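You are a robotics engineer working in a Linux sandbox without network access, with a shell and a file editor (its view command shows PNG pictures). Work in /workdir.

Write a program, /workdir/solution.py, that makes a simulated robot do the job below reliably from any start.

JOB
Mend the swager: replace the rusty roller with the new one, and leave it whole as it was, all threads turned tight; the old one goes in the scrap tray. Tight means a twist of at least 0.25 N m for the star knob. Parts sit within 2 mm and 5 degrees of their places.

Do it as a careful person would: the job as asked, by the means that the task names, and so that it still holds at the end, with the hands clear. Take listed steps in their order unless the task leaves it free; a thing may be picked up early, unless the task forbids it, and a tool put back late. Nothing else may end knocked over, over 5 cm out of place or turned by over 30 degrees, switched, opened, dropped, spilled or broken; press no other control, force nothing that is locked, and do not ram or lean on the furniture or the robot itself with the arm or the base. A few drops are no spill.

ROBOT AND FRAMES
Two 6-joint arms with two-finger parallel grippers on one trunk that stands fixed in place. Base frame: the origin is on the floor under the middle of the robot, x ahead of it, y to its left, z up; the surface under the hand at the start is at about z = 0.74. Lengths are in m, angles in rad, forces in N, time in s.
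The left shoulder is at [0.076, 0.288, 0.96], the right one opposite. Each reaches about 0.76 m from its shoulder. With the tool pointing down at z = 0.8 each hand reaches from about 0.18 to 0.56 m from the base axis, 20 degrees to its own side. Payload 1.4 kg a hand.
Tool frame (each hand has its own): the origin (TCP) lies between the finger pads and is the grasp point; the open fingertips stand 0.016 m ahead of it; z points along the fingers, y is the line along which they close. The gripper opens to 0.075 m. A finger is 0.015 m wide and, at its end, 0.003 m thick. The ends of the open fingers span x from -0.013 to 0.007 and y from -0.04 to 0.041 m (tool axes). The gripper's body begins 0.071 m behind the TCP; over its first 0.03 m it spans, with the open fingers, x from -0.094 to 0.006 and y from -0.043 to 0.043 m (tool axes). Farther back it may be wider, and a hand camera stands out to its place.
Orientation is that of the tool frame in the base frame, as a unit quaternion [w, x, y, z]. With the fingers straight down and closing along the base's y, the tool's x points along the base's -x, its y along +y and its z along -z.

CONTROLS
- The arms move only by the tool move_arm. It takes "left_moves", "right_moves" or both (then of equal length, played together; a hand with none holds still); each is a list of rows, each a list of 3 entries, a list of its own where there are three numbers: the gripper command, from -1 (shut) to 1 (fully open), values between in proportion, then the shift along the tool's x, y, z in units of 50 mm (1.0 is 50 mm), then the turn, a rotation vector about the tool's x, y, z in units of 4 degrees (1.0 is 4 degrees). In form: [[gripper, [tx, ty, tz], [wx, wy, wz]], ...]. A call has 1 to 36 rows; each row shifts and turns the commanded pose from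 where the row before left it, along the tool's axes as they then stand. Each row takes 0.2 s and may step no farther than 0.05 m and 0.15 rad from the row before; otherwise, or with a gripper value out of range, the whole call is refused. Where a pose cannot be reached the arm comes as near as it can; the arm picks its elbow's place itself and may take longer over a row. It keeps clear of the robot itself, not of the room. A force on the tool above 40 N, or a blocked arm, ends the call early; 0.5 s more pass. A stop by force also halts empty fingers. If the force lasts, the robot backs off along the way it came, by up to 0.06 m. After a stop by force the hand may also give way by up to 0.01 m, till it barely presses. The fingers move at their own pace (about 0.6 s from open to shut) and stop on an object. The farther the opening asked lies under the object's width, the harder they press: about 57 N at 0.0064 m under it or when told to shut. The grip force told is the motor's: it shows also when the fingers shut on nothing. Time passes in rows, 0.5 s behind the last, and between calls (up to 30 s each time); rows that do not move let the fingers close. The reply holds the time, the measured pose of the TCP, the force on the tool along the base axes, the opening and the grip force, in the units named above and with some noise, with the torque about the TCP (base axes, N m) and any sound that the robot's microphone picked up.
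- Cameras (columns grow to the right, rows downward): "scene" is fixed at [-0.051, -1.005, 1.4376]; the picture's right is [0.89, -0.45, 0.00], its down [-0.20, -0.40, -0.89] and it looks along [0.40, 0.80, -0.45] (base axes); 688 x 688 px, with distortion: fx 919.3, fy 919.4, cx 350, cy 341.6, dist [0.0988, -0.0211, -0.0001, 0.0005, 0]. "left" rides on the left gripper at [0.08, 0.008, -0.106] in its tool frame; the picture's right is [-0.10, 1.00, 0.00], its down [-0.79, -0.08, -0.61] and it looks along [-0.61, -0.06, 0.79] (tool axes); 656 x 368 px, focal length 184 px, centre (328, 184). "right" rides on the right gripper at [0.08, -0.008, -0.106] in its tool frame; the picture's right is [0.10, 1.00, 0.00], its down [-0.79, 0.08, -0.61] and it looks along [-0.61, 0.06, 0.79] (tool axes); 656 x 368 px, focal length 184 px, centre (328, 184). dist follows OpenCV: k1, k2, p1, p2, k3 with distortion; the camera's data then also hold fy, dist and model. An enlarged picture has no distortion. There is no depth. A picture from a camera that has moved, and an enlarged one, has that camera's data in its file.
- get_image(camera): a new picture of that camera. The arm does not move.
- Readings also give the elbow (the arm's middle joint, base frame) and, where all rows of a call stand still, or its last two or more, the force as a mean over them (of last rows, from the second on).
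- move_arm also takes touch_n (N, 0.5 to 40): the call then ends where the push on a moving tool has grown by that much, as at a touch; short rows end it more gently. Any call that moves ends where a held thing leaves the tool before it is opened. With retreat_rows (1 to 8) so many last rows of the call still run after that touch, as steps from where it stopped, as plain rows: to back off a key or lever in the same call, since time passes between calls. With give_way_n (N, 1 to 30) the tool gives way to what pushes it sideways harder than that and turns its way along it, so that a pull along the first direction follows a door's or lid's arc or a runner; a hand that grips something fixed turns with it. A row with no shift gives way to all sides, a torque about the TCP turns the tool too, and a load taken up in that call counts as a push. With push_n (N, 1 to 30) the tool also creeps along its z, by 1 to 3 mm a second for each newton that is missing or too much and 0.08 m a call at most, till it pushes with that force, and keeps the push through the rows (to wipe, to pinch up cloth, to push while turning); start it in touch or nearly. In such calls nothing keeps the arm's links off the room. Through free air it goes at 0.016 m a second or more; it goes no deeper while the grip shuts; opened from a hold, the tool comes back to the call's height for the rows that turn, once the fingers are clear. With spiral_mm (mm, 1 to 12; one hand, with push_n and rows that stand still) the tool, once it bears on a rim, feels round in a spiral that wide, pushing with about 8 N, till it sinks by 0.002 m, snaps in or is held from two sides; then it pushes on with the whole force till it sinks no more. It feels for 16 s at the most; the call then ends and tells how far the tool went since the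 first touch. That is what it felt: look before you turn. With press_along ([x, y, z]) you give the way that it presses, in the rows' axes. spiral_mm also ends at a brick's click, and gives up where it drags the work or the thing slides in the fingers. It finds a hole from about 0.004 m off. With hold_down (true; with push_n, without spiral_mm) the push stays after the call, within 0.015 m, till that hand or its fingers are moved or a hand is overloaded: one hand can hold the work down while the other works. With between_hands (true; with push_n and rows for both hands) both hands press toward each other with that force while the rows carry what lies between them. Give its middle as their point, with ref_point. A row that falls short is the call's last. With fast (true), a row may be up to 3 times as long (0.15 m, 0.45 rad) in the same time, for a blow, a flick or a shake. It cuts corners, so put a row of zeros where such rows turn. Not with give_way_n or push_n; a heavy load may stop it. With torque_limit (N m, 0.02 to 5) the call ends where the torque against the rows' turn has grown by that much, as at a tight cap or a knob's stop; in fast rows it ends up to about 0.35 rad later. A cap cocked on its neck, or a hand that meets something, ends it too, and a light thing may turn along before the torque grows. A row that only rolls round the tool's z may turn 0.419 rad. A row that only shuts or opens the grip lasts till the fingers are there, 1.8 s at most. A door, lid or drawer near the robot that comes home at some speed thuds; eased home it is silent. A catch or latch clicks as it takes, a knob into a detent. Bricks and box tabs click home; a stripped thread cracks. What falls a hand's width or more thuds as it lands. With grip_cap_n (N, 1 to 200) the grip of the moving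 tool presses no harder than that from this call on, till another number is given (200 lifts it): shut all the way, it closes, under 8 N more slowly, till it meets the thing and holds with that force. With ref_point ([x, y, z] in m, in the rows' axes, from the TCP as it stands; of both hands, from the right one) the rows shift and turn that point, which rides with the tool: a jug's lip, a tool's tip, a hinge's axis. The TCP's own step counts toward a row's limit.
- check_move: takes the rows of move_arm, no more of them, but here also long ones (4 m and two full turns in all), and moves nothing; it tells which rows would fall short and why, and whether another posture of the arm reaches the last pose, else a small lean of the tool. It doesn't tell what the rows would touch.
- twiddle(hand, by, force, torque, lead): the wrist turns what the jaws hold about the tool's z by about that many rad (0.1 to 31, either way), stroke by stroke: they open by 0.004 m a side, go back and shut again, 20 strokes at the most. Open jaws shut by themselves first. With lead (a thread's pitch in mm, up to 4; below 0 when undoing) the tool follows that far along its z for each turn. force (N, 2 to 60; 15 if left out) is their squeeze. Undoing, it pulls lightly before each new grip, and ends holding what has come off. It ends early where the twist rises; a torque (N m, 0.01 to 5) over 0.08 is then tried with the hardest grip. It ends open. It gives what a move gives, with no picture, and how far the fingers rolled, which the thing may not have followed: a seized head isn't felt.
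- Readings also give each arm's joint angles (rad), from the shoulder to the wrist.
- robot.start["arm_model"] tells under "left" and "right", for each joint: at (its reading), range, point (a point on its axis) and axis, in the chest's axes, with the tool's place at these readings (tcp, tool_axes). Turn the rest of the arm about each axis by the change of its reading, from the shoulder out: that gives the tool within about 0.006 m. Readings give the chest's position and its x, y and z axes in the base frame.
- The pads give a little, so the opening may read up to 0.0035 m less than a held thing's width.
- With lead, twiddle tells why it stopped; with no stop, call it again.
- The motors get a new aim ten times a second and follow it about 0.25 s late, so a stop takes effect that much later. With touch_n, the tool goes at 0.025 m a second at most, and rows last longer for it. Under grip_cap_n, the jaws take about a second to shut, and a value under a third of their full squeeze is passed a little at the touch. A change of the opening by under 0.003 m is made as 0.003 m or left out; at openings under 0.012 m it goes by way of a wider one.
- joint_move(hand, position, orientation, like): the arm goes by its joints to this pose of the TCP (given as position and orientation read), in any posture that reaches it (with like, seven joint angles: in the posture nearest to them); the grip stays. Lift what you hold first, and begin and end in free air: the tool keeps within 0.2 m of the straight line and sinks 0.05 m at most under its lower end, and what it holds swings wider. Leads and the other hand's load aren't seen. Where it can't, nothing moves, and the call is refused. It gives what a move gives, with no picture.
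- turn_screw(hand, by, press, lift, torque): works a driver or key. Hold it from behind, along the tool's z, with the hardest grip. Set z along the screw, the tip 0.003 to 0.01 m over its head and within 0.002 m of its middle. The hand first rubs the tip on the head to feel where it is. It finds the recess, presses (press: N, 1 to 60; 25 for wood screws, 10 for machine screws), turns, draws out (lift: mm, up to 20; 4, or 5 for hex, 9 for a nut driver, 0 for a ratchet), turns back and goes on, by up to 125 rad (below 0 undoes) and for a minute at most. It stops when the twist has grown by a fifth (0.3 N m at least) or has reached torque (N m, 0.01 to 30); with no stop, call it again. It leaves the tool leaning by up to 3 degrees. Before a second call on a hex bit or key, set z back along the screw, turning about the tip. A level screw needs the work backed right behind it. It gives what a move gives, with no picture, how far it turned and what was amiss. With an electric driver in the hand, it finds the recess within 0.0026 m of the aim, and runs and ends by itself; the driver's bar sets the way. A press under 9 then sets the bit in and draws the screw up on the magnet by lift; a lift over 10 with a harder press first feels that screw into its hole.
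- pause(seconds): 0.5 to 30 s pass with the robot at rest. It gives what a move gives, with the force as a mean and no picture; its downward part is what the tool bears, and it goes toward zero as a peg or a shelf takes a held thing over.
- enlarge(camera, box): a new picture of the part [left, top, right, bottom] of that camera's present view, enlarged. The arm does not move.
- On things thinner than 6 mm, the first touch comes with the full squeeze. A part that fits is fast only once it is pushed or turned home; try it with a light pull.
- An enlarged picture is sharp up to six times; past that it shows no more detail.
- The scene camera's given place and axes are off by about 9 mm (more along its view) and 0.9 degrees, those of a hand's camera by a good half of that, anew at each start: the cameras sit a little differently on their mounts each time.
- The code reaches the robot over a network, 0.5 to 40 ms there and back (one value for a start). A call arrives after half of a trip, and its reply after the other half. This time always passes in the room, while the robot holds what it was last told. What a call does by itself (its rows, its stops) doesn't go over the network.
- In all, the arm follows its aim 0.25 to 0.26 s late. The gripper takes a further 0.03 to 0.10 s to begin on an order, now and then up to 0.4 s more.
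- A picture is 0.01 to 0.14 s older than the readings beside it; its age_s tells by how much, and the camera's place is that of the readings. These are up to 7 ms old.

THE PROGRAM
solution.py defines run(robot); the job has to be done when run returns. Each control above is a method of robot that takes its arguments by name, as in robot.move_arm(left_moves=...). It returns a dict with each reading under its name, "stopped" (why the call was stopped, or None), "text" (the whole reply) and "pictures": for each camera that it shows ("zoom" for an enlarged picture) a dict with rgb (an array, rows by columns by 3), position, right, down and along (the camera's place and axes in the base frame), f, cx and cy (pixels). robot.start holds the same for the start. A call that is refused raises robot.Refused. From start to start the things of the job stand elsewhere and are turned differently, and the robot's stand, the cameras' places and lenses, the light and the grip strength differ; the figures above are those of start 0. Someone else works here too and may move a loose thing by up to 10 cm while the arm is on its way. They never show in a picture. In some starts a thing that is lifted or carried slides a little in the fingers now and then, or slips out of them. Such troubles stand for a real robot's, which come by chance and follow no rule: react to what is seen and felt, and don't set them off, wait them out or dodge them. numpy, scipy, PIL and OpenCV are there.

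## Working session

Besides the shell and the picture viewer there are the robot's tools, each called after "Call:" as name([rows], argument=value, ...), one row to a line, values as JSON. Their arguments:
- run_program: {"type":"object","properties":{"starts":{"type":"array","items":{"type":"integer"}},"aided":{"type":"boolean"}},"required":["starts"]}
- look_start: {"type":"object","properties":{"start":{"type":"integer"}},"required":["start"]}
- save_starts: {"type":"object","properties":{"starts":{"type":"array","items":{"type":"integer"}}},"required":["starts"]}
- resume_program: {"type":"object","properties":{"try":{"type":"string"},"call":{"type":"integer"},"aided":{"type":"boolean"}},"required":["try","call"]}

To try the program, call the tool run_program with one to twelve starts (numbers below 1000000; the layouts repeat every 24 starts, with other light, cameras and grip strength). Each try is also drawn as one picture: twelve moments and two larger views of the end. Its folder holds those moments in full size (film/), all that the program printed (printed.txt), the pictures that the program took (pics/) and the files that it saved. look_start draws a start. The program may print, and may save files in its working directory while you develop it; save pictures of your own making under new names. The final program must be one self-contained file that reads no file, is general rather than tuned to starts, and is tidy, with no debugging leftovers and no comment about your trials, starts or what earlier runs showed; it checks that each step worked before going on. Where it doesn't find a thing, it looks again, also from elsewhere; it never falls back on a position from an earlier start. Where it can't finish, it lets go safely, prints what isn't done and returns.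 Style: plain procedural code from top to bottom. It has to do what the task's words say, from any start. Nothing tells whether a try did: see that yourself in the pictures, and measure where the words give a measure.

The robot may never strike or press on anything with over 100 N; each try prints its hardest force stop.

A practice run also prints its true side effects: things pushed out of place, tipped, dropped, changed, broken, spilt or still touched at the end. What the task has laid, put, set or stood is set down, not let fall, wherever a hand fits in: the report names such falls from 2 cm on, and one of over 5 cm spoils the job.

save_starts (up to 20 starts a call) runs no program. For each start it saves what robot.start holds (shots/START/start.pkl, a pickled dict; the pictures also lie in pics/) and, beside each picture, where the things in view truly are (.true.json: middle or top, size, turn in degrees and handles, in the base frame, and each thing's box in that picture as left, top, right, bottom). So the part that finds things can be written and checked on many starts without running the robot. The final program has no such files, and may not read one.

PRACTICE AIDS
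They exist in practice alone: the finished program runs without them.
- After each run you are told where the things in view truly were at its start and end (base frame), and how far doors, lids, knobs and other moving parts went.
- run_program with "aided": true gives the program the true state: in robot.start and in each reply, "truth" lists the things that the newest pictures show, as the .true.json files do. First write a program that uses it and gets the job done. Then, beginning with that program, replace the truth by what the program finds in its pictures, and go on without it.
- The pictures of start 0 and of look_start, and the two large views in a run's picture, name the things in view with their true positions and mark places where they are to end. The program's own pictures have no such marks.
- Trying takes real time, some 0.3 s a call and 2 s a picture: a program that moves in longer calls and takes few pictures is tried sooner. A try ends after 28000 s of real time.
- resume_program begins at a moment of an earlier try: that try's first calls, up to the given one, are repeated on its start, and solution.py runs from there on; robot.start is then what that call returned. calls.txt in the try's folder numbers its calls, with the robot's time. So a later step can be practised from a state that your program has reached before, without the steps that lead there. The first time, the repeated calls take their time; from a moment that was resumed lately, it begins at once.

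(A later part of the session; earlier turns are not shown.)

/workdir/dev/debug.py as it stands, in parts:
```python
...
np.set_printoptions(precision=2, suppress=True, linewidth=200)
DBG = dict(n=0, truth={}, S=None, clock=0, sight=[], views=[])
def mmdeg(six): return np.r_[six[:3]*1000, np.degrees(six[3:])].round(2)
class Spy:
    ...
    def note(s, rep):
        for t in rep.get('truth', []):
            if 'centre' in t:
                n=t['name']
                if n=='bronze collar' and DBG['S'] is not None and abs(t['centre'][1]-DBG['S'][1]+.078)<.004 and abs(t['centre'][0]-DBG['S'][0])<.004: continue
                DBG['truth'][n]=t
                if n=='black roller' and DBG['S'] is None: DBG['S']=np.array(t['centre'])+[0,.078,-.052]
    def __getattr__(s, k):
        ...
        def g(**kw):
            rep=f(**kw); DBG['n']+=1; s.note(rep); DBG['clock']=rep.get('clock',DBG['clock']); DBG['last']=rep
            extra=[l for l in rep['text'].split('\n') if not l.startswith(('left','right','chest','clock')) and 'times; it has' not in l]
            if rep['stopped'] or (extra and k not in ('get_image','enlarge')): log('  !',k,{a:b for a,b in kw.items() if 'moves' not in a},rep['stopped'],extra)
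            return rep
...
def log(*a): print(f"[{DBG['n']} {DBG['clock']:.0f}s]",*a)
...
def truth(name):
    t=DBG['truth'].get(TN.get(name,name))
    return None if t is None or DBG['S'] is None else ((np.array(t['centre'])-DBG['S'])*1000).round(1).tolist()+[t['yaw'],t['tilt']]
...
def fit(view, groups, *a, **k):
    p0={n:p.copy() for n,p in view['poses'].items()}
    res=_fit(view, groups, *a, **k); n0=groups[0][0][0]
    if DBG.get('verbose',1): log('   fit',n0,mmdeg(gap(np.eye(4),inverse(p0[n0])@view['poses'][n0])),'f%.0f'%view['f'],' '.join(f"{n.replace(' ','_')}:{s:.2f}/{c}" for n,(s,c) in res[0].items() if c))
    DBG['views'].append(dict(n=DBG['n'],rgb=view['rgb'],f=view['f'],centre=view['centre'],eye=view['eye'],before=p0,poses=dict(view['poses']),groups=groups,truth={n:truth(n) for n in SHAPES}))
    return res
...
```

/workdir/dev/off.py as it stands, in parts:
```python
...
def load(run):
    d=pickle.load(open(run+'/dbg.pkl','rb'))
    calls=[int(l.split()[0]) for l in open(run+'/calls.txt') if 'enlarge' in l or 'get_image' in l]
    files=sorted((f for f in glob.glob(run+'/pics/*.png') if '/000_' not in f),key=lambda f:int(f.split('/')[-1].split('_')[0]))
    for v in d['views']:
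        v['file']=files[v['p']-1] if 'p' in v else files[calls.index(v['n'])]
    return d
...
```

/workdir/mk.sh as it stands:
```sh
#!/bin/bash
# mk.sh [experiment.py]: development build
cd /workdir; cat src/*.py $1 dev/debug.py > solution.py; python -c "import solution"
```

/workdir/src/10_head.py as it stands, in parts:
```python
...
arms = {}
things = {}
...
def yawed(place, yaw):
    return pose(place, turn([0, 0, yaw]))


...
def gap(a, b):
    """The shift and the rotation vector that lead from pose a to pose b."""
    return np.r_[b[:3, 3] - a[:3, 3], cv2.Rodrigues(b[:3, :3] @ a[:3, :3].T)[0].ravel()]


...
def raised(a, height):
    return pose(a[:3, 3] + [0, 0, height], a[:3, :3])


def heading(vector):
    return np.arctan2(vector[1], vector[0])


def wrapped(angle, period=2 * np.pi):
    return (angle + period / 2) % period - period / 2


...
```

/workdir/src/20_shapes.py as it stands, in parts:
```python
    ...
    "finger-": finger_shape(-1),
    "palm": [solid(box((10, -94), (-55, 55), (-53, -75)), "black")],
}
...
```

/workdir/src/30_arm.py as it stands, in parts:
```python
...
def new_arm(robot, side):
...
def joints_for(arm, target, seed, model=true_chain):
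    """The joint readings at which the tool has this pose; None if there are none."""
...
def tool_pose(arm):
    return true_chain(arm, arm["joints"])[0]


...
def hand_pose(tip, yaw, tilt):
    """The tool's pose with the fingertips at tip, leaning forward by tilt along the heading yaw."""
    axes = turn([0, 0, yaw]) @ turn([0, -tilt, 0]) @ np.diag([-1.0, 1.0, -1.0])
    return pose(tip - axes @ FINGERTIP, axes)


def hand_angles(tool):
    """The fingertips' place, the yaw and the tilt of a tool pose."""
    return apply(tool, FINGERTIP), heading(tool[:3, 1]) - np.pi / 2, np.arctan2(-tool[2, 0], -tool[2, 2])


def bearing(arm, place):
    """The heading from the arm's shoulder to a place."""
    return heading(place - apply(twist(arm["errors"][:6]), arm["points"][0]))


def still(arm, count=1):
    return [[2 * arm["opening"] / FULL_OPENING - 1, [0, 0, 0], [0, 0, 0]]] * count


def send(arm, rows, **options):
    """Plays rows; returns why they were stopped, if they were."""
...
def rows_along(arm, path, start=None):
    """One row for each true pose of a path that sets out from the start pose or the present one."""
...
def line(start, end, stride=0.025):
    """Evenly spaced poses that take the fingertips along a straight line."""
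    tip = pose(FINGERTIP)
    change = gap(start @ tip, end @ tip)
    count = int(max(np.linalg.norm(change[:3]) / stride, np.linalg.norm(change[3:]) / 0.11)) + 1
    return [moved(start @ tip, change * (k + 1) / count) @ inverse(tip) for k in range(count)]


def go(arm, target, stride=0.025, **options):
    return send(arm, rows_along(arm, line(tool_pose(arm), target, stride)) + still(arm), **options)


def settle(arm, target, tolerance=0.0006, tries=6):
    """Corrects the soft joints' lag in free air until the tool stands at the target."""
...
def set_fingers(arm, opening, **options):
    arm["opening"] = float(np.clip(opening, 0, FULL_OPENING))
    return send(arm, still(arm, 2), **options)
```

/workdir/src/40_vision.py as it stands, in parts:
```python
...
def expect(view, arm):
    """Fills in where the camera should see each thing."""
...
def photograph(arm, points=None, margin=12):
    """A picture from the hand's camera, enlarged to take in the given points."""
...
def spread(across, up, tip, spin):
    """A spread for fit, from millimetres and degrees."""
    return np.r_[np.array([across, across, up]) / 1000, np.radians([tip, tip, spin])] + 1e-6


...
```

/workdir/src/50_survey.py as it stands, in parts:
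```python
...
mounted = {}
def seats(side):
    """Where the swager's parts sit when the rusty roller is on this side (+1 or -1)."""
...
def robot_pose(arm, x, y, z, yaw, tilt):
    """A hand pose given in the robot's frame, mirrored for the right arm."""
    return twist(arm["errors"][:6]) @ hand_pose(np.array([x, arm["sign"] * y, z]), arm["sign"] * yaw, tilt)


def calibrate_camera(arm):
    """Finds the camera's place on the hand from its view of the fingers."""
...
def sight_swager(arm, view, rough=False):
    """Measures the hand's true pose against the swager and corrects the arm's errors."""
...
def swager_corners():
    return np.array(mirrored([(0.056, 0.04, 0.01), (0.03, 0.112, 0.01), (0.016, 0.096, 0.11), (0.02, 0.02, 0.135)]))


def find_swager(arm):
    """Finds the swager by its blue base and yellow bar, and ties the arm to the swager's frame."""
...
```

```bash
cd /workdir; python - <<'EOF'
s=open('src/20_shapes.py').read()
s=s.replace('''(-53, -75)), "black")''','''(-53, -75)), "steel")''')
open('src/20_shapes.py','w').write(s)
s=open('src/50_survey.py').read()
s=s.replace("before\n        \n","before\n")
open('src/50_survey.py','w').write(s)
s=open('dev/debug.py').read()
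s=s.replace("DBG = dict(n=0,","DBG = dict(n=0, p=0,").replace("DBG['n']+=1; s.note(rep);","DBG['n']+=1; DBG['p']+=k in ('get_image','enlarge'); s.note(rep);")
s=s.replace("dict(n=DBG['n'],rgb=view['rgb'],","dict(n=DBG['n'],p=view.get('p',DBG['p']),rgb=view['rgb'],")
open('dev/debug.py','w').write(s)
EOF
cat > dev/x2.py <<'EOF'
def st(arm,tag):
    tip,yaw,tilt=hand_angles(tool_pose(arm))
    log(tag,'tip',(tip*1000).round(1),'yaw %.1f tilt %.1f'%(np.degrees(wrapped(yaw)),np.degrees(tilt)),'w %.1f'%(arm['width']*1000),'F',arm['force'],'T',arm['torque'],'g',DBG['last'].get(arm['side']+'_grasp_force'))
def look_knob(arm):
    v=photograph(arm,swager_corners()); sight_swager(arm,v)
    best=None
    for a in (0,.35,.7):
        expect(v,arm); v['poses']['knob']=v['poses']['knob']@yawed([0,0,0],a)
        DBG['verbose']=0; sh,_=fit(v,[(['knob'],spread(.3,2,.2,15))]); DBG['verbose']=1
        if best is None or sh['knob'][0]>best[0]: best=(sh['knob'][0],v['eye']@v['poses']['knob'])
    things['knob']=best[1]; log('knob',round(best[0],2),mmdeg(gap(np.eye(4),best[1])),truth('knob'))
def run(robot):
    for side in ("left","right"): arms[side]=new_arm(robot,side)
    mounted.update(seats(1)); things.update(mounted,base=np.eye(4))
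    for arm in arms.values():
        t=tool_pose(arm); go(arm,raised(t,0.27-t[2,3]))
        calibrate_camera(arm); log('mount',mmdeg(gap(arm['given mount'],arm['mount'])))
    arm=arms['right']; go(arm,robot_pose(arm,.27,.40,1.0,0,.1),.04)
    arm=arms['left']; find_swager(arm); b=bearing(arm,np.zeros(3)); tilt=.42
    for dy in (0,1,-1):
        go(arm,hand_pose(np.array([0,0,.165]),b+dy,tilt)); look_knob(arm)
    for k in range(16):
        ky=heading(things['knob'][:,0]); y0=b-1.05; y0+=wrapped(ky-y0,np.pi/3); y1=b+1.1
        z=things['knob'][2,3]+.013
        T=hand_pose(np.array([0,0,z]),y0,tilt)
        set_fingers(arm,.066)
        go(arm,raised(T,.02)); go(arm,T); settle(arm,T,.001,3); st(arm,'at')
        set_fingers(arm,0); st(arm,'shut')
        n=int((y1-y0)/.12)+1
        path=[yawed([0,0,.0012*a/6.283],a)@T for a in np.linspace(0,y1-y0,n+1)]
        if k==0:
            for i in range(4):
                send(arm,rows_along(arm,[yawed([0,0,0],.03*(i+1))@T],yawed([0,0,0],.03*i)@T)+still(arm,2)); st(arm,'  bit')
            send(arm,rows_along(arm,path[2:],path[1])+still(arm,2))
        else: send(arm,rows_along(arm,path[1:],T)+still(arm,2))
        st(arm,'turned'); E=path[-1]; z0=tool_pose(arm)[2,3]
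        send(arm,rows_along(arm,line(E,raised(E,.010),.004),E)+still(arm,2)); st(arm,'pulled')
        if tool_pose(arm)[2,3]-z0>.006:
            log('FREE'); go(arm,raised(E,.04)); photograph(arm,swager_corners()); log(truth('knob'))
            go(arm,hand_pose(np.array([-.05,.05,.17]),b,tilt)); photograph(arm,np.array([[0,0,.09],[0,0,.15]])); return
        send(arm,rows_along(arm,line(raised(E,.010),E,.004),raised(E,.010))+still(arm,1))
        set_fingers(arm,.066); st(arm,'open')
        things['knob']=yawed([0,0,0],y1-y0)@things['knob']
        go(arm,raised(E,.03)); go(arm,hand_pose(np.array([0,0,z+.03]),b-1,tilt)); look_knob(arm)
EOF
./mk.sh dev/x2.py
```

```text
(no output)
```

Call:
run_program(starts=[5], aided=true)

```text
start 5: the program ran to its end; ended at 22 s after 17 calls; force stops 0; side effects: none; picture: runs/008_start5/film.png
truly, at the start (base frame, m): new roller middle [0.552, 0.168, 0.752], turned -11.0 degrees; black roller middle [0.48, -0.078, 0.792], turned -90.0 degrees; beading disc middle [0.48, 0.0, 0.801], turned -90.0 degrees; ring spacer middle [0.48, 0.0, 0.83], turned -90.0 degrees; bronze collar middle [0.48, 0.078, 0.82], turned -90.0 degrees; bronze collar middle [0.48, -0.078, 0.82], turned -90.0 degrees; bridge bar middle [0.48, 0.0, 0.843], turned -90.0 degrees; star knob middle [0.48, 0.0, 0.862], turned -90.0 degrees; rusty roller middle [0.48, 0.078, 0.792], turned -90.0 degrees; scrap tray top [0.368, -0.271, 0.744], turned -102.0 degrees; scrap tray middle [0.368, -0.271, 0.752], turned -102.0 degrees
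truly, at the end (base frame, m): new roller middle [0.552, 0.168, 0.752], turned -11.0 degrees; black roller middle [0.48, -0.078, 0.792], turned -90.0 degrees; beading disc middle [0.48, 0.0, 0.801], turned -90.0 degrees; ring spacer middle [0.48, 0.0, 0.83], turned -90.0 degrees; bronze collar middle [0.48, 0.078, 0.82], turned -90.0 degrees; bronze collar middle [0.48, -0.078, 0.82], turned -90.0 degrees; bridge bar middle [0.48, 0.0, 0.843], turned -90.0 degrees; star knob middle [0.48, 0.0, 0.862], turned -90.0 degrees; rusty roller middle [0.48, 0.078, 0.792], turned -90.0 degrees; scrap tray top [0.368, -0.271, 0.744], turned -102.0 degrees; leaflet middle [0.755, 0.025, 0.873], turned -101.0 degrees; scrap tray middle [0.368, -0.271, 0.752], turned -102.0 degrees
[3 3s]    fit palm [ 0.18 -0.52  6.65  0.24 -0.1   0.1 ] f528 finger-:0.90/113 finger+:0.92/113
[3 3s] mount [ 2.12  0.16 -4.89 -0.24  0.1  -0.1 ]
[6 6s]    fit palm [ 2.04  0.09  1.01 -0.65  0.04 -0.02] f525 finger-:0.74/122 finger+:0.92/106
[6 6s] mount [ 0.08 -3.83  0.86  0.65 -0.04  0.02]
[10 9s]    fit base [  8.84  -5.72 -11.72   0.18   2.05   0.46] f549 bar:0.98/95 base:0.82/119 disc:0.90/60 spacer:0.58/12 rusty_roller:0.97/39 collar:1.00/19 far_collar:0.89/9 black_roller:0.83/12
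[10 9s]    sight left innov [-15.94  17.9    0.74  -0.18  -2.05  -0.46] left [-0.57  0.29 -0.67 -0.05 -0.17 -0.03]
[12 13s]    fit base [-3.42 -6.45  2.47 -0.5   0.24  0.06] f384 bar:0.98/219 base:0.95/87 disc:0.92/117 spacer:0.65/17 rusty_roller:0.78/37 collar:1.00/28 far_collar:0.67/18 black_roller:0.92/24
[12 13s]    sight left innov [ 2.69  4.87 -2.38  0.5  -0.24 -0.06] left [-0.11 -0.15  0.04  0.07 -0.04 -0.01]
[12 13s] knob 0.77 [ -0.05   0.02 107.91  -0.    -0.01   0.31] [0.0, 0.0, 122.0, -90.0, 0]
[14 16s]    fit base [-1.4   1.77  0.23 -0.08  0.08 -0.01] f404 bar:0.96/233 base:0.92/100 disc:0.97/117 spacer:0.76/21 rusty_roller:0.89/38 collar:0.91/23 far_collar:0.66/29 black_roller:0.69/58
[14 16s]    sight left innov [ 1.14 -2.01 -0.24  0.08 -0.08  0.01] left [ 0.01 -0.3  -0.07  0.1  -0.01  0.04]
[14 16s] knob 0.91 [ -0.04   0.32 107.91  -0.04   0.02  59.91] [0.0, 0.0, 122.0, -90.0, 0]
[16 21s]    fit base [-1.03 -2.26 -1.25 -0.11 -0.46 -0.06] f362 bar:0.97/144 base:0.85/74 disc:0.95/116 rusty_roller:0.83/12
[16 21s]    sight left innov [2.47 1.91 1.27 0.11 0.46 0.06] left [ 0.8   0.15  0.06 -0.01  0.29 -0.01]
[16 21s] knob 0.8 [ -0.42   0.14 108.23  -0.03  -0.07  60.  ] [0.0, 0.0, 122.0, -90.0, 0]
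Traceback (most recent call last):
  File "solution.py", line 769, in run
    try: _run(Spy(robot))
         ~~~~^^^^^^^^^^^^
  File "solution.py", line 708, in run
    go(arm,raised(T,.02)); go(arm,T); settle(arm,T,.001,3); st(arm,'at')
    ~~^^^^^^^^^^^^^^^^^^^
  File "solution.py", line 339, in go
    return send(arm, rows_along(arm, line(tool_pose(arm), target, stride)) + still(arm), **options)
                     ~~~~~~~~~~^^^^^^^^^^^^^^^^^^^^^^^^^^^^^^^^^^^^^^^^^^^
  File "solution.py", line 323, in rows_along
    raise Trouble("a pose is out of reach")
<run_path>.Trouble: a pose is out of reach
[17 22s] real time 19
```

```bash
cd /workdir/dev; cat > t_reach.py <<'EOF'
from off import *
class R: pass
def mk(k):
    r=R(); r.start=pickle.load(open(f'/workdir/shots/{k}/start.pkl','rb'))
    tr={}
    for f in glob.glob(f'/workdir/shots/{k}/*.true.json')+glob.glob(f'/workdir/shots/{k}/pics/*.true.json'):
        j=json.load(open(f))
        for t in (j if isinstance(j,list) else j.get('things',j)):
            if 'centre' in t: tr[t['name']]=t
    S=np.array(tr['black roller']['centre'])+[0,.078,-.052] if 'black roller' in tr else np.array(tr['star knob']['centre'])-[0,0,.122]
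    A={h:new_arm(r,h) for h in ('left','right')}
    for a in A.values(): a['errors'][:3]=-S
    return A,S,tr
if __name__=='__main__':
    for k in range(24):
        A,S,tr=mk(k); print(k,S[:2],'new',tr.get('new roller',{}).get('centre'),'tray',tr.get('scrap tray',{}).get('centre'),tr.get('scrap tray',{}).get('yaw'))
    print(A['left']['range'].T,A['left']['points'],A['left']['axes'])
    a=A['left']
    for S in ([.48,0],[.48,.1],[.43,.1],[.48,-.1]):
        a['errors'][:2]=-np.array(S); b=bearing(a,np.zeros(3)); print(S,b)
        for tilt in (.2,.3,.4,.5,.6):
            row=[]
            for dy in np.arange(-1.5,1.51,.5):
                q=joints_for(a,hand_pose(np.array([0,0,.125]),b+dy,tilt),a['joints'])
                row.append('   --------------   ' if q is None else '%5.2f%5.2f%5.2f%5.2f'%tuple(q[2:]))
            print(tilt,'|'.join(row))
EOF
python t_reach.py
```

```text
0 [0.48 0.  ] new [0.529, 0.267, 0.752] tray [0.413, -0.27, 0.752] -108.0
1 [0.43 0.05] new [0.413, 0.264, 0.752] tray [0.327, -0.234, 0.752] -62.0
2 [0.48 0.1 ] new [0.596, 0.275, 0.752] tray [0.489, -0.194, 0.752] -127.0
3 [0.43 0.  ] new [0.553, 0.166, 0.752] tray [0.466, -0.301, 0.752] -68.0
4 [ 0.43 -0.05] new [0.355, 0.197, 0.752] tray None None
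5 [0.48 0.  ] new [0.552, 0.168, 0.752] tray [0.368, -0.271, 0.752] -102.0
6 [0.48 0.  ] new [0.318, 0.051, 0.752] tray [0.475, -0.271, 0.752] -112.0
7 [0.48 0.1 ] new [0.307, 0.227, 0.752] tray [0.417, -0.174, 0.752] -98.0
8 [ 0.43 -0.1 ] new [0.541, -0.062, 0.752] tray [0.419, -0.374, 0.752] -124.0
9 [0.43 0.  ] new [0.518, 0.06, 0.752] tray [0.459, -0.26, 0.752] -106.0
10 [0.43 0.  ] new [0.33, 0.251, 0.752] tray [0.384, -0.303, 0.752] -108.0
11 [0.43 0.  ] new [0.552, -0.046, 0.752] tray [0.468, -0.307, 0.752] -108.0
12 [0.48 0.1 ] new [0.595, 0.082, 0.752] tray [0.404, -0.16, 0.752] -81.0
13 [ 0.43 -0.05] new [0.358, 0.288, 0.752] tray [0.313, -0.241, 0.752] -121.0
14 [ 0.43 -0.1 ] new [0.327, 0.105, 0.752] tray [0.503, -0.379, 0.752] -78.0
15 [0.48 0.05] new [0.508, 0.257, 0.752] tray [0.352, -0.142, 0.752] -60.0
16 [0.48 0.1 ] new [0.605, 0.223, 0.752] tray [0.372, -0.201, 0.752] -78.0
17 [ 0.48 -0.05] new [0.51, 0.162, 0.752] tray [0.372, -0.254, 0.752] -53.0
18 [ 0.43 -0.1 ] new [0.448, 0.172, 0.752] tray [0.342, -0.317, 0.752] -54.0
19 [0.43 0.1 ] new [0.284, 0.216, 0.752] tray [0.48, -0.135, 0.752] -63.0
20 [0.48 0.  ] new [0.516, 0.222, 0.752] tray [0.386, -0.219, 0.752] -67.0
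21 [0.43 0.05] new [0.299, 0.228, 0.752] tray [0.375, -0.251, 0.752] -92.0
22 [ 0.48 -0.1 ] new [0.345, 0.203, 0.752] tray [0.487, -0.419, 0.752] -66.0
23 [0.48 0.  ] new [0.386, -0.032, 0.752] tray [0.432, -0.242, 0.752] -106.0
[[-2.58 -1.54  0.03 -1.54  0.03 -2.06]
 [ 3.02  2.06  3.05  1.54  3.11  2.06]] [[0.06 0.3  0.92]
 [0.08 0.3  0.96]
 [0.1  0.3  1.22]
 [0.35 0.3  1.27]
 [0.39 0.3  1.2 ]
 [0.35 0.3  1.16]] [[ 0.    0.   -1.  ]
 [-0.    1.    0.  ]
 [-0.    1.    0.  ]
 [-0.    1.    0.  ]
 [ 1.    0.    0.  ]
 [-0.    0.01  1.  ]]
[0.48, 0] -0.6203621163519981
0.2    --------------   |   --------------   | 0.36 1.42 1.48-0.49| 0.41 1.37 1.57 0.00| 0.36 1.42 1.67 0.49|   --------------   |   --------------   
0.3    --------------   | 0.66 1.29 1.32-1.00| 0.84 1.10 1.43-0.49| 0.89 1.04 1.57 0.00| 0.84 1.10 1.72 0.49| 0.66 1.29 1.83 1.00|   --------------   
0.4    --------------   | 0.85 1.15 1.23-1.02| 1.08 0.89 1.37-0.50| 1.15 0.81 1.57 0.00| 1.08 0.89 1.77 0.50| 0.85 1.15 1.92 1.02|   --------------   
0.5    --------------   | 1.00 1.03 1.13-1.03| 1.28 0.71 1.32-0.49| 1.36 0.61 1.57 0.00| 1.28 0.71 1.82 0.49| 1.00 1.03 2.01 1.03|   --------------   
0.6    --------------   | 1.12 0.92 1.04-1.04| 1.44 0.54 1.26-0.49| 1.54 0.41 1.57 0.00| 1.44 0.54 1.88 0.49| 1.12 0.92 2.10 1.04|   --------------   
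[0.48, 0.1] -0.4445116492837103
0.2  1.05 1.26 1.37-1.49| 1.09 1.14 1.40-0.98| 1.12 1.07 1.48-0.49| 1.13 1.04 1.57 0.00| 1.12 1.07 1.67 0.49| 1.09 1.14 1.74 0.98| 1.05 1.26 1.77 1.49
0.3  1.06 1.26 1.27-1.53| 1.21 1.05 1.32-1.00| 1.30 0.90 1.43-0.49| 1.33 0.85 1.57 0.00| 1.30 0.90 1.72 0.49| 1.21 1.05 1.83 1.00| 1.06 1.26 1.87 1.53
0.4  1.06 1.26 1.17-1.57| 1.31 0.95 1.22-1.02| 1.46 0.74 1.37-0.50| 1.51 0.67 1.57 0.00| 1.46 0.74 1.77 0.50| 1.31 0.95 1.92 1.02| 1.06 1.26 1.97 1.57
0.5  1.06 1.27 1.07-1.61| 1.40 0.86 1.13-1.04| 1.60 0.59 1.31-0.50| 1.67 0.49 1.57 0.00| 1.60 0.59 1.83 0.50| 1.40 0.86 2.01 1.04| 1.06 1.27 2.07 1.61
0.6  1.05 1.30 0.97-1.66| 1.48 0.78 1.03-1.05| 1.73 0.43 1.26-0.50| 1.82 0.32 1.57 0.00| 1.73 0.43 1.89 0.50| 1.48 0.78 2.11 1.05| 1.05 1.30 2.17 1.66
[0.43, 0.1] -0.4956647553622795
0.2  1.39 1.12 1.37-1.48| 1.42 1.01 1.40-0.98| 1.44 0.94 1.48-0.48| 1.45 0.91 1.57 0.00| 1.44 0.94 1.67 0.49| 1.42 1.01 1.74 0.98| 1.39 1.12 1.77 1.48
0.3  1.40 1.12 1.27-1.53| 1.51 0.93 1.32-1.01| 1.58 0.79 1.42-0.50| 1.61 0.75 1.57 0.00| 1.58 0.79 1.72 0.50| 1.51 0.93 1.83 1.01| 1.40 1.12 1.87 1.53
0.4  1.40 1.13 1.17-1.58| 1.59 0.85 1.22-1.03| 1.71 0.66 1.37-0.50| 1.76 0.59 1.57 0.00| 1.71 0.66 1.77 0.50| 1.59 0.85 1.92 1.03| 1.40 1.13 1.97 1.58
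0.5  1.40 1.14 1.07-1.62| 1.66 0.77 1.13-1.05| 1.84 0.51 1.31-0.51| 1.90 0.42 1.57 0.00| 1.84 0.51 1.83 0.51| 1.66 0.77 2.01 1.05| 1.40 1.14 2.07 1.63
0.6  1.39 1.17 0.97-1.68| 1.73 0.70 1.03-1.07| 1.95 0.37 1.25-0.50| 2.03 0.26 1.57 0.00| 1.95 0.37 1.89 0.50| 1.73 0.70 2.11 1.07| 1.39 1.17 2.17 1.68
[0.48, -0.1] -0.7611316751358169
0.2    --------------   |   --------------   |   --------------   |   --------------   |   --------------   |   --------------   |   --------------   
0.3    --------------   |   --------------   |   --------------   |   --------------   |   --------------   |   --------------   |   --------------   
0.4    --------------   |   --------------   |   --------------   |   --------------   |   --------------   |   --------------   |   --------------   
0.5    --------------   |   --------------   | 0.58 1.03 1.32-0.49| 0.77 0.87 1.57 0.00| 0.58 1.03 1.82 0.49|   --------------   |   --------------   
0.6    --------------   |   --------------   | 0.92 0.76 1.27-0.48| 1.07 0.61 1.57 0.00| 0.92 0.76 1.88 0.48|   --------------   |   --------------   
```

```bash
cd /workdir; python - <<'EOF'
s=open('dev/x2.py').read()
s=s.replace("y0=b-1.05; y0+=wrapped(ky-y0,np.pi/3); y1=b+1.1","y0=b-1.05; y1=y0+2*np.pi/3; y0+=(ky-y0+.15)%(np.pi/3)-.15").replace("tilt=.42","tilt=.47")
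s=s.replace("    for k in range(16):","    robot.get_image(camera='scene')\n    for k in range(16):")
open('dev/x2.py','w').write(s)
s=open('dev/debug.py').read()
s=s.replace("if DBG.get('verbose',1): log('   fit'","if DBG.get('verbose',1)>1: log('   fit'")
open('dev/debug.py','w').write(s)
EOF
./mk.sh dev/x2.py
```

```text
(no output)
```

Call:
run_program(starts=[5], aided=true)

```text
start 5: the program ran to its end; ended at 360 s after 229 calls; force stops 0; side effects: none; picture: runs/009_start5/film.png
truly, at the start (base frame, m): new roller middle [0.552, 0.168, 0.752], turned -11.0 degrees; black roller middle [0.48, -0.078, 0.792], turned -90.0 degrees; beading disc middle [0.48, 0.0, 0.801], turned -90.0 degrees; ring spacer middle [0.48, 0.0, 0.83], turned -90.0 degrees; bronze collar middle [0.48, 0.078, 0.82], turned -90.0 degrees; bronze collar middle [0.48, -0.078, 0.82], turned -90.0 degrees; bridge bar middle [0.48, 0.0, 0.843], turned -90.0 degrees; star knob middle [0.48, 0.0, 0.862], turned -90.0 degrees; rusty roller middle [0.48, 0.078, 0.792], turned -90.0 degrees; scrap tray top [0.368, -0.271, 0.744], turned -102.0 degrees; scrap tray middle [0.368, -0.271, 0.752], turned -102.0 degrees
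truly, at the end (base frame, m): new roller middle [0.552, 0.168, 0.752], turned -11.0 degrees; black roller middle [0.48, -0.078, 0.792], turned -90.0 degrees; beading disc middle [0.48, 0.0, 0.801], turned -90.0 degrees; ring spacer middle [0.48, 0.0, 0.83], turned -90.0 degrees; bronze collar middle [0.48, 0.078, 0.82], turned -90.0 degrees; bronze collar middle [0.48, -0.078, 0.82], turned -90.0 degrees; bridge bar middle [0.48, 0.0, 0.843], turned -90.0 degrees; star knob middle [0.48, 0.0, 0.869], turned -5.0 degrees; rusty roller middle [0.48, 0.078, 0.792], turned -90.0 degrees; scrap tray top [0.368, -0.271, 0.744], turned -102.0 degrees; leaflet middle [0.755, 0.025, 0.873], turned -101.0 degrees; scrap tray middle [0.368, -0.271, 0.752], turned -102.0 degrees
02  0.07] left [ 0.34  0.54  0.26 -0.05  0.05  0.05]
[190 297s] knob 0.0 [  -0.46   -0.09  109.16    0.1     0.02 -169.65] [0.0, 0.0, 128.0, -5.0, 0]
[193 300s] at tip [  0.8  -0.5 121.9] yaw -96.4 tilt 26.7 w 66.0 F [0.7 0.2 0.3] T [ 0.   -0.03  0.  ] g 0.1
[194 301s] shut tip [ -0.   -0.7 118.3] yaw -96.4 tilt 26.8 w 41.2 F [ 1.3 -0.4  0.4] T [ 0.03  0.   -0.02] g 50.5
[195 306s] turned tip [  1.2   1.5 118.9] yaw 23.2 tilt 26.7 w 41.2 F [-1.2  1.6 -0.4] T [ 0.06 -0.02 -0.04] g 50.6
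[196 308s] pulled tip [  1.4   2.  119.4] yaw 23.7 tilt 26.5 w 41.2 F [-1.9  0.3 -4.8] T [-0.1  -0.04 -0.07] g 49.9
[198 310s] open tip [  1.3   1.6 119. ] yaw 23.6 tilt 26.6 w 66.0 F [-0.2 -0.5 -0.1] T [-0.01 -0.04 -0.02] g 0.0
[201 316s]    sight left innov [ 0.29  0.78 -0.87 -0.04  0.12  0.06] left [ 0.28  0.39 -0.29 -0.05  0.1   0.05]
[201 316s] knob 0.0 [  0.31  -0.35 109.16   0.02   0.07 -49.65] [0.0, 0.0, 128.0, 115.0, 0]
[207 322s] at tip [  0.4   1.  120.7] yaw -96.2 tilt 26.8 w 66.0 F [ 0.8 -0.4  0.7] T [-0.01 -0.02  0.02] g 0.1
[208 323s] shut tip [  0.2   1.4 120.8] yaw -95.7 tilt 27.0 w 41.2 F [ 3.  -2.8  1.5] T [ 0.28  0.57 -0.01] g 49.9
[209 328s] turned tip [  0.4   1.6 121.7] yaw 23.7 tilt 26.7 w 41.2 F [-0.6  1.   0.9] T [ 0.    0.04 -0.05] g 50.3
[210 329s] pulled tip [  0.3   1.7 122. ] yaw 23.8 tilt 26.7 w 41.2 F [-1.1  3.  -5.5] T [-0.03 -0.03 -0.05] g 50.1
[212 332s] open tip [  0.4   1.4 121.7] yaw 24.1 tilt 26.7 w 66.0 F [0.8 0.5 0.1] T [-0.01  0.05  0.02] g 0.2
[215 337s]    sight left innov [ 0.54  0.14  0.7  -0.13  0.05  0.12] left [ 0.29  0.24  0.24 -0.1   0.06  0.11]
[215 337s] knob 0.0 [  0.15   0.45 109.16  -0.05   0.06  70.35] [0.0, 0.0, 129.0, -126.0, 0]
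[221 343s] at tip [ -1.8   2.  117.9] yaw -96.1 tilt 26.8 w 66.0 F [-3.8  1.7 -1.2] T [-0.05 -0.02  0.  ] g 0.1
[222 344s] shut tip [ -0.1  -0.3 121.2] yaw -96.2 tilt 27.1 w 41.2 F [-0.5  0.   0.1] T [0.03 0.09 0.04] g 49.8
[223 349s] turned tip [  0.8   1.8 122.1] yaw 23.8 tilt 26.9 w 41.2 F [ 0.2  1.5 -0.2] T [ 0.05  0.03 -0.04] g 49.8
[224 350s] pulled tip [  0.9   2.  122.5] yaw 24.3 tilt 26.6 w 41.2 F [-1.   1.5 -3.8] T [-0.26 -0.22 -0.02] g 50.1
[226 354s] open tip [  1.8   2.5 122.3] yaw 24.3 tilt 26.7 w 66.0 F [ 0.1 -1.   0.8] T [ 0.02 -0.04 -0.01] g 0.0
[229 360s]    sight left innov [-1.   -1.12  0.14  0.06 -0.   -0.01] left [-0.18 -0.43  0.03  0.08 -0.03 -0.01]
[229 360s] knob 0.0 [  -0.46   -0.09  109.16    0.1     0.02 -169.65] [0.0, 0.0, 129.0, -5.0, 0]
[229 360s] real time 386
```

```bash
cd /workdir; grep -v sight runs/009_start5/printed.txt | head -90 | cut -c1-150; ls runs/009_start5/pics/*.png | tail -3
```

```text
[3 3s] mount [ 2.12  0.15 -4.89 -0.25  0.11 -0.1 ]
[6 6s] mount [ 0.11 -3.81  0.78  0.67 -0.04  0.03]
[12 13s] knob 0.89 [ -0.05  -0.01 107.89  -0.01  -0.02  60.26] [0.0, 0.0, 122.0, -90.0, 0]
[14 16s] knob 0.9 [ -0.14   0.25 107.98  -0.04  -0.02  60.02] [0.0, 0.0, 122.0, -90.0, 0]
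[16 20s] knob 0.79 [ -0.39   0.06 108.06  -0.02  -0.08  60.07] [0.0, 0.0, 122.0, -90.0, 0]
[23 28s] at tip [ -0.6   0.  121.7] yaw -59.9 tilt 26.9 w 66.0 F [-0.3  0.   0.4] T [ 0.    0.05 -0.04] g 0.1
[24 29s] shut tip [ -1.1  -0.3 121.7] yaw -60.0 tilt 26.9 w 40.8 F [-0.6 -0.3  0.6] T [-0.05  0.06  0.01] g 49.7
[25 30s]   bit tip [ -1.3  -0.3 121.8] yaw -59.3 tilt 26.9 w 40.8 F [0.1 0.7 0.5] T [-0.03 -0.06 -0.03] g 49.6
[26 31s]   bit tip [ -1.2  -0.3 121.9] yaw -57.2 tilt 26.9 w 40.8 F [0.5 0.4 0.2] T [-0.03 -0.09 -0.03] g 49.9
[27 32s]   bit tip [ -1.4  -0.2 121.4] yaw -55.8 tilt 26.9 w 40.8 F [-1.7  1.  -0.5] T [ 0.21  0.07 -0.03] g 50.0
[28 34s]   bit tip [ -1.3  -0.4 121.6] yaw -53.7 tilt 27.0 w 40.8 F [0.3 0.6 1.1] T [-0.08 -0.1  -0.07] g 50.1
[29 37s] turned tip [ -1.6   0.8 122.2] yaw 24.5 tilt 26.6 w 40.8 F [-2.2  2.4 -0.4] T [-0.38 -0.35  0.03] g 49.9
[30 38s] pulled tip [ -1.8   0.5 122.6] yaw 25.0 tilt 26.3 w 40.8 F [-2.7  3.  -3.3] T [-0.5  -0.43  0.04] g 50.5
[32 41s] open tip [ -1.7   0.5 119.9] yaw 24.7 tilt 26.4 w 66.0 F [ 0.1 -0.7  0. ] T [-0.01  0.02  0.01] g 0.0
[35 47s] knob 0.8 [  -0.44   -0.19  108.41    0.09    0.07 -155.08] [0.0, 0.0, 122.0, -5.0, 0]
[39 51s] at tip [ -0.   -0.2 122.3] yaw -95.0 tilt 27.2 w 66.0 F [ 0.3 -0.1  0. ] T [-0.02  0.   -0.01] g 0.1
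[40 52s] shut tip [ -0.4   0.2 119.3] yaw -94.8 tilt 27.2 w 40.8 F [-6.6  3.8 -0.2] T [-0.33 -0.51  0.02] g 50.1
[41 56s] turned tip [  0.6   1.4 120.8] yaw 23.5 tilt 26.7 w 40.8 F [-1.7  2.3  0.6] T [-0.25 -0.39 -0.1 ] g 50.0
[42 58s] pulled tip [  0.    1.1 121.1] yaw 24.1 tilt 26.4 w 40.8 F [-1.1  2.8 -3.8] T [-0.22 -0.32 -0.02] g 49.5
[44 60s] open tip [  0.6   1.4 119.9] yaw 24.3 tilt 26.5 w 66.0 F [ 0.3  0.1 -0.4] T [-0.02  0.03 -0.02] g 0.0
[47 66s] knob 0.0 [  0.37  -0.29 109.16   0.02   0.07 -39.3 ] [0.0, 0.0, 122.0, 114.0, 0]
[53 72s] at tip [ -0.4   0.1 121.4] yaw -85.7 tilt 26.7 w 66.0 F [-4.   2.2 -0.4] T [-0.04 -0.03  0.02] g 0.0
[54 74s] shut tip [ -1.3   2.  122.9] yaw -85.7 tilt 26.4 w 41.2 F [1.8 1.  0.6] T [-0.18  0.5   0.  ] g 50.0
[55 78s] turned tip [ -2.9   0.3 123.7] yaw 23.4 tilt 26.2 w 41.2 F [-1.   1.6 -0.5] T [-0.08  0.05 -0.05] g 48.8
[56 80s] pulled tip [ -2.8   0.3 124.4] yaw 24.1 tilt 25.9 w 41.0 F [-2.5  3.  -4.7] T [-0.56 -0.49 -0.07] g 48.4
[58 83s] open tip [ -2.6   1.3 123.9] yaw 24.2 tilt 25.9 w 66.0 F [-0.2  0.1 -0.1] T [ 0.01  0.   -0.01] g 0.1
[61 88s] knob 0.0 [  0.15   0.45 109.16  -0.05   0.06  70.35] [0.0, 0.0, 123.0, -127.0, 0]
[67 94s] at tip [  0.8  -0.2 123. ] yaw -96.1 tilt 26.9 w 66.0 F [-1.3  0.2 -0.4] T [-0.04  0.02  0.01] g 0.1
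[68 96s] shut tip [ -0.2  -0.  121.8] yaw -96.2 tilt 27.1 w 40.8 F [ 0.6  0.3 -0.2] T [ 0.04  0.   -0.04] g 50.1
[69 101s] turned tip [  1.7   2.6 122.4] yaw 24.0 tilt 26.7 w 40.8 F [ 0.7 -1.6  0.3] T [ 0.02  0.   -0.04] g 49.9
[70 102s] pulled tip [  1.2   2.3 122.8] yaw 24.4 tilt 26.5 w 40.8 F [-2.4  2.8 -4.8] T [-0.51 -0.46 -0.05] g 49.8
[72 105s] open tip [  1.8   2.9 122.2] yaw 24.3 tilt 26.7 w 66.0 F [-0.3  0.  -0.7] T [0.   0.03 0.  ] g 0.0
[75 111s] knob 0.0 [  -0.46   -0.09  109.16    0.1     0.02 -169.65] [0.0, 0.0, 123.0, -6.0, 0]
[80 116s] at tip [  0.7   0.1 121.6] yaw -96.3 tilt 26.9 w 66.0 F [ 1.3  0.3 -0.1] T [-0.02  0.02  0.  ] g 0.0
[81 117s] shut tip [ -0.4   0.6 122.7] yaw -96.2 tilt 27.0 w 40.8 F [ 1.8 -1.4  1. ] T [ 0.24  0.36 -0.05] g 50.4
[82 122s] turned tip [  0.2   1.1 123.5] yaw 23.8 tilt 26.7 w 40.8 F [-2.5  2.1  0.4] T [-0.25 -0.27 -0.02] g 49.7
[83 124s] pulled tip [  0.2   1.3 124. ] yaw 24.2 tilt 26.5 w 40.8 F [-2.5  2.9 -3.6] T [-0.4  -0.27 -0.02] g 49.6
[85 126s] open tip [  0.2   1.9 123.4] yaw 23.9 tilt 26.5 w 66.0 F [ 1.1 -1.5  0.2] T [-0.01  0.01  0.02] g 0.0
[88 132s] knob 0.0 [  0.31  -0.35 109.16   0.02   0.07 -49.65] [0.0, 0.0, 124.0, 115.0, 0]
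[92 136s] at tip [ -0.1   0.  122.5] yaw -96.4 tilt 27.1 w 66.0 F [-0.3  0.5 -0.2] T [ 0.   -0.02  0.04] g 0.1
[93 137s] shut tip [ -0.2   0.2 122.4] yaw -96.4 tilt 27.1 w 41.0 F [-0.7 -0.7  1.1] T [0.01 0.06 0.06] g 49.7
[94 142s] turned tip [ -0.    0.9 123.6] yaw 23.6 tilt 26.8 w 40.8 F [ 0.5 -0.9  1.8] T [ 0.01  0.04 -0.01] g 49.4
[95 144s] pulled tip [  0.2   1.4 124. ] yaw 23.8 tilt 26.6 w 40.8 F [-2.2  2.1 -4.3] T [-0.46 -0.29 -0.07] g 50.1
[97 146s] open tip [  0.    1.2 123.6] yaw 23.9 tilt 26.6 w 66.0 F [-0.2 -0.6 -0.4] T [0.   0.03 0.  ] g 0.1
[100 152s] knob 0.0 [  0.15   0.45 109.16  -0.05   0.06  70.35] [0.0, 0.0, 124.0, -125.0, 0]
[104 156s] at tip [  0.8   0.  122.2] yaw -96.3 tilt 26.8 w 66.0 F [-4.1  1.2 -0.9] T [-0.04 -0.02  0.  ] g 0.0
[105 157s] shut tip [ -0.7  -0.2 122.5] yaw -96.3 tilt 27.1 w 41.0 F [-0.3 -0.4  0.1] T [-0.02 -0.05  0.06] g 49.7
[106 162s] turned tip [  0.1   1.  123.2] yaw 23.8 tilt 25.7 w 41.0 F [-0.3  0.6  2.4] T [-0.08  0.    0.03] g 50.0
[107 163s] pulled tip [  0.3   1.3 123.6] yaw 23.8 tilt 25.5 w 41.0 F [-2.2  3.3 -3.7] T [-0.38 -0.16 -0.02] g 49.6
[109 166s] open tip [  0.2   1.6 123.3] yaw 23.8 tilt 25.6 w 66.0 F [ 0.4  1.2 -0.4] T [-0.03  0.01 -0.01] g 0.1
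[112 172s] knob 0.0 [  -0.46   -0.09  109.16    0.1     0.02 -169.65] [0.0, 0.0, 125.0, -5.0, 0]
[116 176s] at tip [  0.4  -0.4 122.7] yaw -96.2 tilt 27.2 w 66.0 F [ 0.2 -0.5  0.1] T [ 0.    0.02 -0.01] g 0.0
[117 177s] shut tip [  0.1   0.1 122.3] yaw -96.4 tilt 27.0 w 41.0 F [-1.8  1.6 -0.5] T [-0.25 -0.42 -0.01] g 50.0
[118 182s] turned tip [  0.6   1.5 123.3] yaw 23.4 tilt 26.8 w 41.0 F [-1.1  2.2  0.7] T [-0.01 -0.25 -0.09] g 49.9
[119 184s] pulled tip [  0.3   1.  123.8] yaw 24.0 tilt 26.4 w 41.0 F [-2.2  3.5 -3.1] T [-0.47 -0.32 -0.04] g 49.5
[121 186s] open tip [  0.4   1.3 123.6] yaw 24.1 tilt 26.7 w 66.0 F [ 0.6 -1.4 -0.8] T [-0.03  0.    0.03] g 0.1
[124 192s] knob 0.0 [  0.31  -0.35 109.16   0.02   0.07 -49.65] [0.0, 0.0, 125.0, 115.0, 0]
[129 197s] at tip [  0.6   0.1 121.7] yaw -96.2 tilt 27.1 w 66.0 F [ 3.  -0.8 -0.3] T [-0.01  0.02  0.01] g 0.1
[130 198s] shut tip [ -0.   -0.1 122.5] yaw -96.1 tilt 27.0 w 41.0 F [-0.1  0.5 -0.2] T [0.01 0.02 0.03] g 50.5
[131 203s] turned tip [  1.2   1.5 123.5] yaw 23.2 tilt 26.9 w 41.0 F [-0.6  0.4 -0.5] T [ 0.18  0.15 -0.03] g 49.6
[132 204s] pulled tip [  1.2   1.7 124. ] yaw 23.4 tilt 26.8 w 41.0 F [-1.4  2.7 -3.8] T [ 0.01 -0.05 -0.1 ] g 49.8
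[134 207s] open tip [  1.    1.6 123.4] yaw 23.4 tilt 26.8 w 66.0 F [ 0.4 -0.9 -0.8] T [0.   0.06 0.01] g 0.1
[137 213s] knob 0.0 [  0.15   0.45 109.16  -0.05   0.06  70.35] [0.0, 0.0, 126.0, -126.0, 0]
[143 219s] at tip [  0.6  -0.5 122.8] yaw -96.1 tilt 27.1 w 66.0 F [0.8 0.5 0.6] T [ 0.01 -0.04 -0.01] g 0.1
[144 220s] shut tip [ -0.7   0.2 124.8] yaw -96.4 tilt 26.8 w 40.8 F [ 0.3  0.8 -0.5] T [-0.23 -0.34  0.  ] g 49.8
[145 225s] turned tip [ -0.4   0.3 125.7] yaw 23.5 tilt 26.6 w 40.8 F [-0.2  0.6 -0.2] T [ 0.04  0.15 -0.01] g 50.4
[146 226s] pulled tip [ -0.4   0.5 126.2] yaw 23.9 tilt 26.5 w 40.8 F [-3.2  3.  -5.1] T [-0.45 -0.32 -0.08] g 50.7
[148 229s] open tip [ -0.3   0.4 125.8] yaw 23.9 tilt 26.6 w 66.0 F [ 0.3 -0.2 -0.3] T [0.   0.04 0.01] g 0.1
[151 235s] knob 0.0 [  -0.46   -0.09  109.16    0.1     0.02 -169.65] [0.0, 0.0, 126.0, -6.0, 0]
[157 240s] at tip [ -0.4   0.5 118.9] yaw -96.4 tilt 27.1 w 66.0 F [ 0.2 -0.2  0.1] T [0.02 0.01 0.05] g 0.1
[158 242s] shut tip [ -0.3   0.8 119.2] yaw -96.5 tilt 26.9 w 41.2 F [-0.2 -0.2  0.7] T [0.01 0.04 0.02] g 49.6
[159 246s] turned tip [  0.5   1.7 120.3] yaw 22.8 tilt 26.7 w 41.2 F [ 0.2  0.6 -0.6] T [ 0.26  0.   -0.02] g 49.7
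[160 248s] pulled tip [  0.3   1.6 120.7] yaw 23.3 tilt 26.6 w 41.2 F [-0.8  1.7 -3.1] T [-0.09 -0.16 -0.07] g 50.0
[162 251s] open tip [  0.5   1.8 120.2] yaw 23.0 tilt 26.8 w 66.0 F [ 0.1  0.1 -0.9] T [ 0.   -0.01  0.01] g 0.0
[165 256s] knob 0.0 [  0.31  -0.35 109.16   0.02   0.07 -49.65] [0.0, 0.0, 127.0, 114.0, 0]
[171 262s] at tip [ -1.5   0.2 119. ] yaw -96.4 tilt 26.8 w 66.0 F [-0.2 -0.8 -0.2] T [0.   0.03 0.03] g 0.0
[172 264s] shut tip [ -0.9   0.  118.4] yaw -96.4 tilt 26.8 w 41.2 F [0.5 0.  0.7] T [-0.01  0.03 -0.01] g 49.7
[173 268s] turned tip [ -0.3   0.5 119.2] yaw 23.1 tilt 26.4 w 41.2 F [ 0.8  0.2 -0.2] T [-0.02  0.04 -0.02] g 50.2
[174 270s] pulled tip [ -0.4   0.6 120.5] yaw 24.2 tilt 26.1 w 41.2 F [ 4.  -2.  -1.9] T [-0.47 -0.31 -0.01] g 49.8
[176 272s] open tip [ -1.8   1.2 118.7] yaw 24.0 tilt 26.5 w 66.0 F [ 1.3 -1.1 -0.4] T [-0.06 -0.01  0.02] g 0.0
[179 278s] knob 0.0 [  0.15   0.45 109.16  -0.05   0.06  70.35] [0.0, 0.0, 127.0, -125.0, 0]
[182 281s] at tip [  0.5   0.1 121.8] yaw -96.2 tilt 26.9 w 66.0 F [ 0.8 -0.7 -0.1] T [ 0.02  0.01 -0.02] g 0.0
[183 283s] shut tip [ -0.5  -0.1 121.1] yaw -96.3 tilt 26.8 w 41.2 F [ 3.  -1.8  1. ] T [ 0.28  0.51 -0.02] g 49.7
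[184 287s] turned tip [  0.6   0.7 122. ] yaw 23.6 tilt 26.5 w 41.2 F [-1.   1.5 -0.5] T [-0.14 -0.13 -0.03] g 49.8
[185 289s] pulled tip [  0.5   0.8 122.3] yaw 24.1 tilt 26.4 w 41.2 F [-2.1  2.4 -2.6] T [-0.26 -0.2  -0.01] g 49.6
[187 291s] open tip [  0.2   1.2 120.3] yaw 24.1 tilt 26.4 w 66.0 F [ 0.1  0.4 -0.3] T [-0.01 -0.01 -0.03] g 0.0
[190 297s] knob 0.0 [  -0.46   -0.09  109.16    0.1     0.02 -169.65] [0.0, 0.0, 128.0, -5.0, 0]
[193 300s] at tip [  0.8  -0.5 121.9] yaw -96.4 tilt 26.7 w 66.0 F [0.7 0.2 0.3] T [ 0.   -0.03  0.  ] g 0.1
[194 301s] shut tip [ -0.   -0.7 118.3] yaw -96.4 tilt 26.8 w 41.2 F [ 1.3 -0.4  0.4] T [ 0.03  0.   -0.02] g 50.5
[195 306s] turned tip [  1.2   1.5 118.9] yaw 23.2 tilt 26.7 w 41.2 F [-1.2  1.6 -0.4] T [ 0.06 -0.02 -0.04] g 50.6
runs/009_start5/pics/236_zoom.png
runs/009_start5/pics/251_zoom.png
runs/009_start5/pics/266_zoom.png
```

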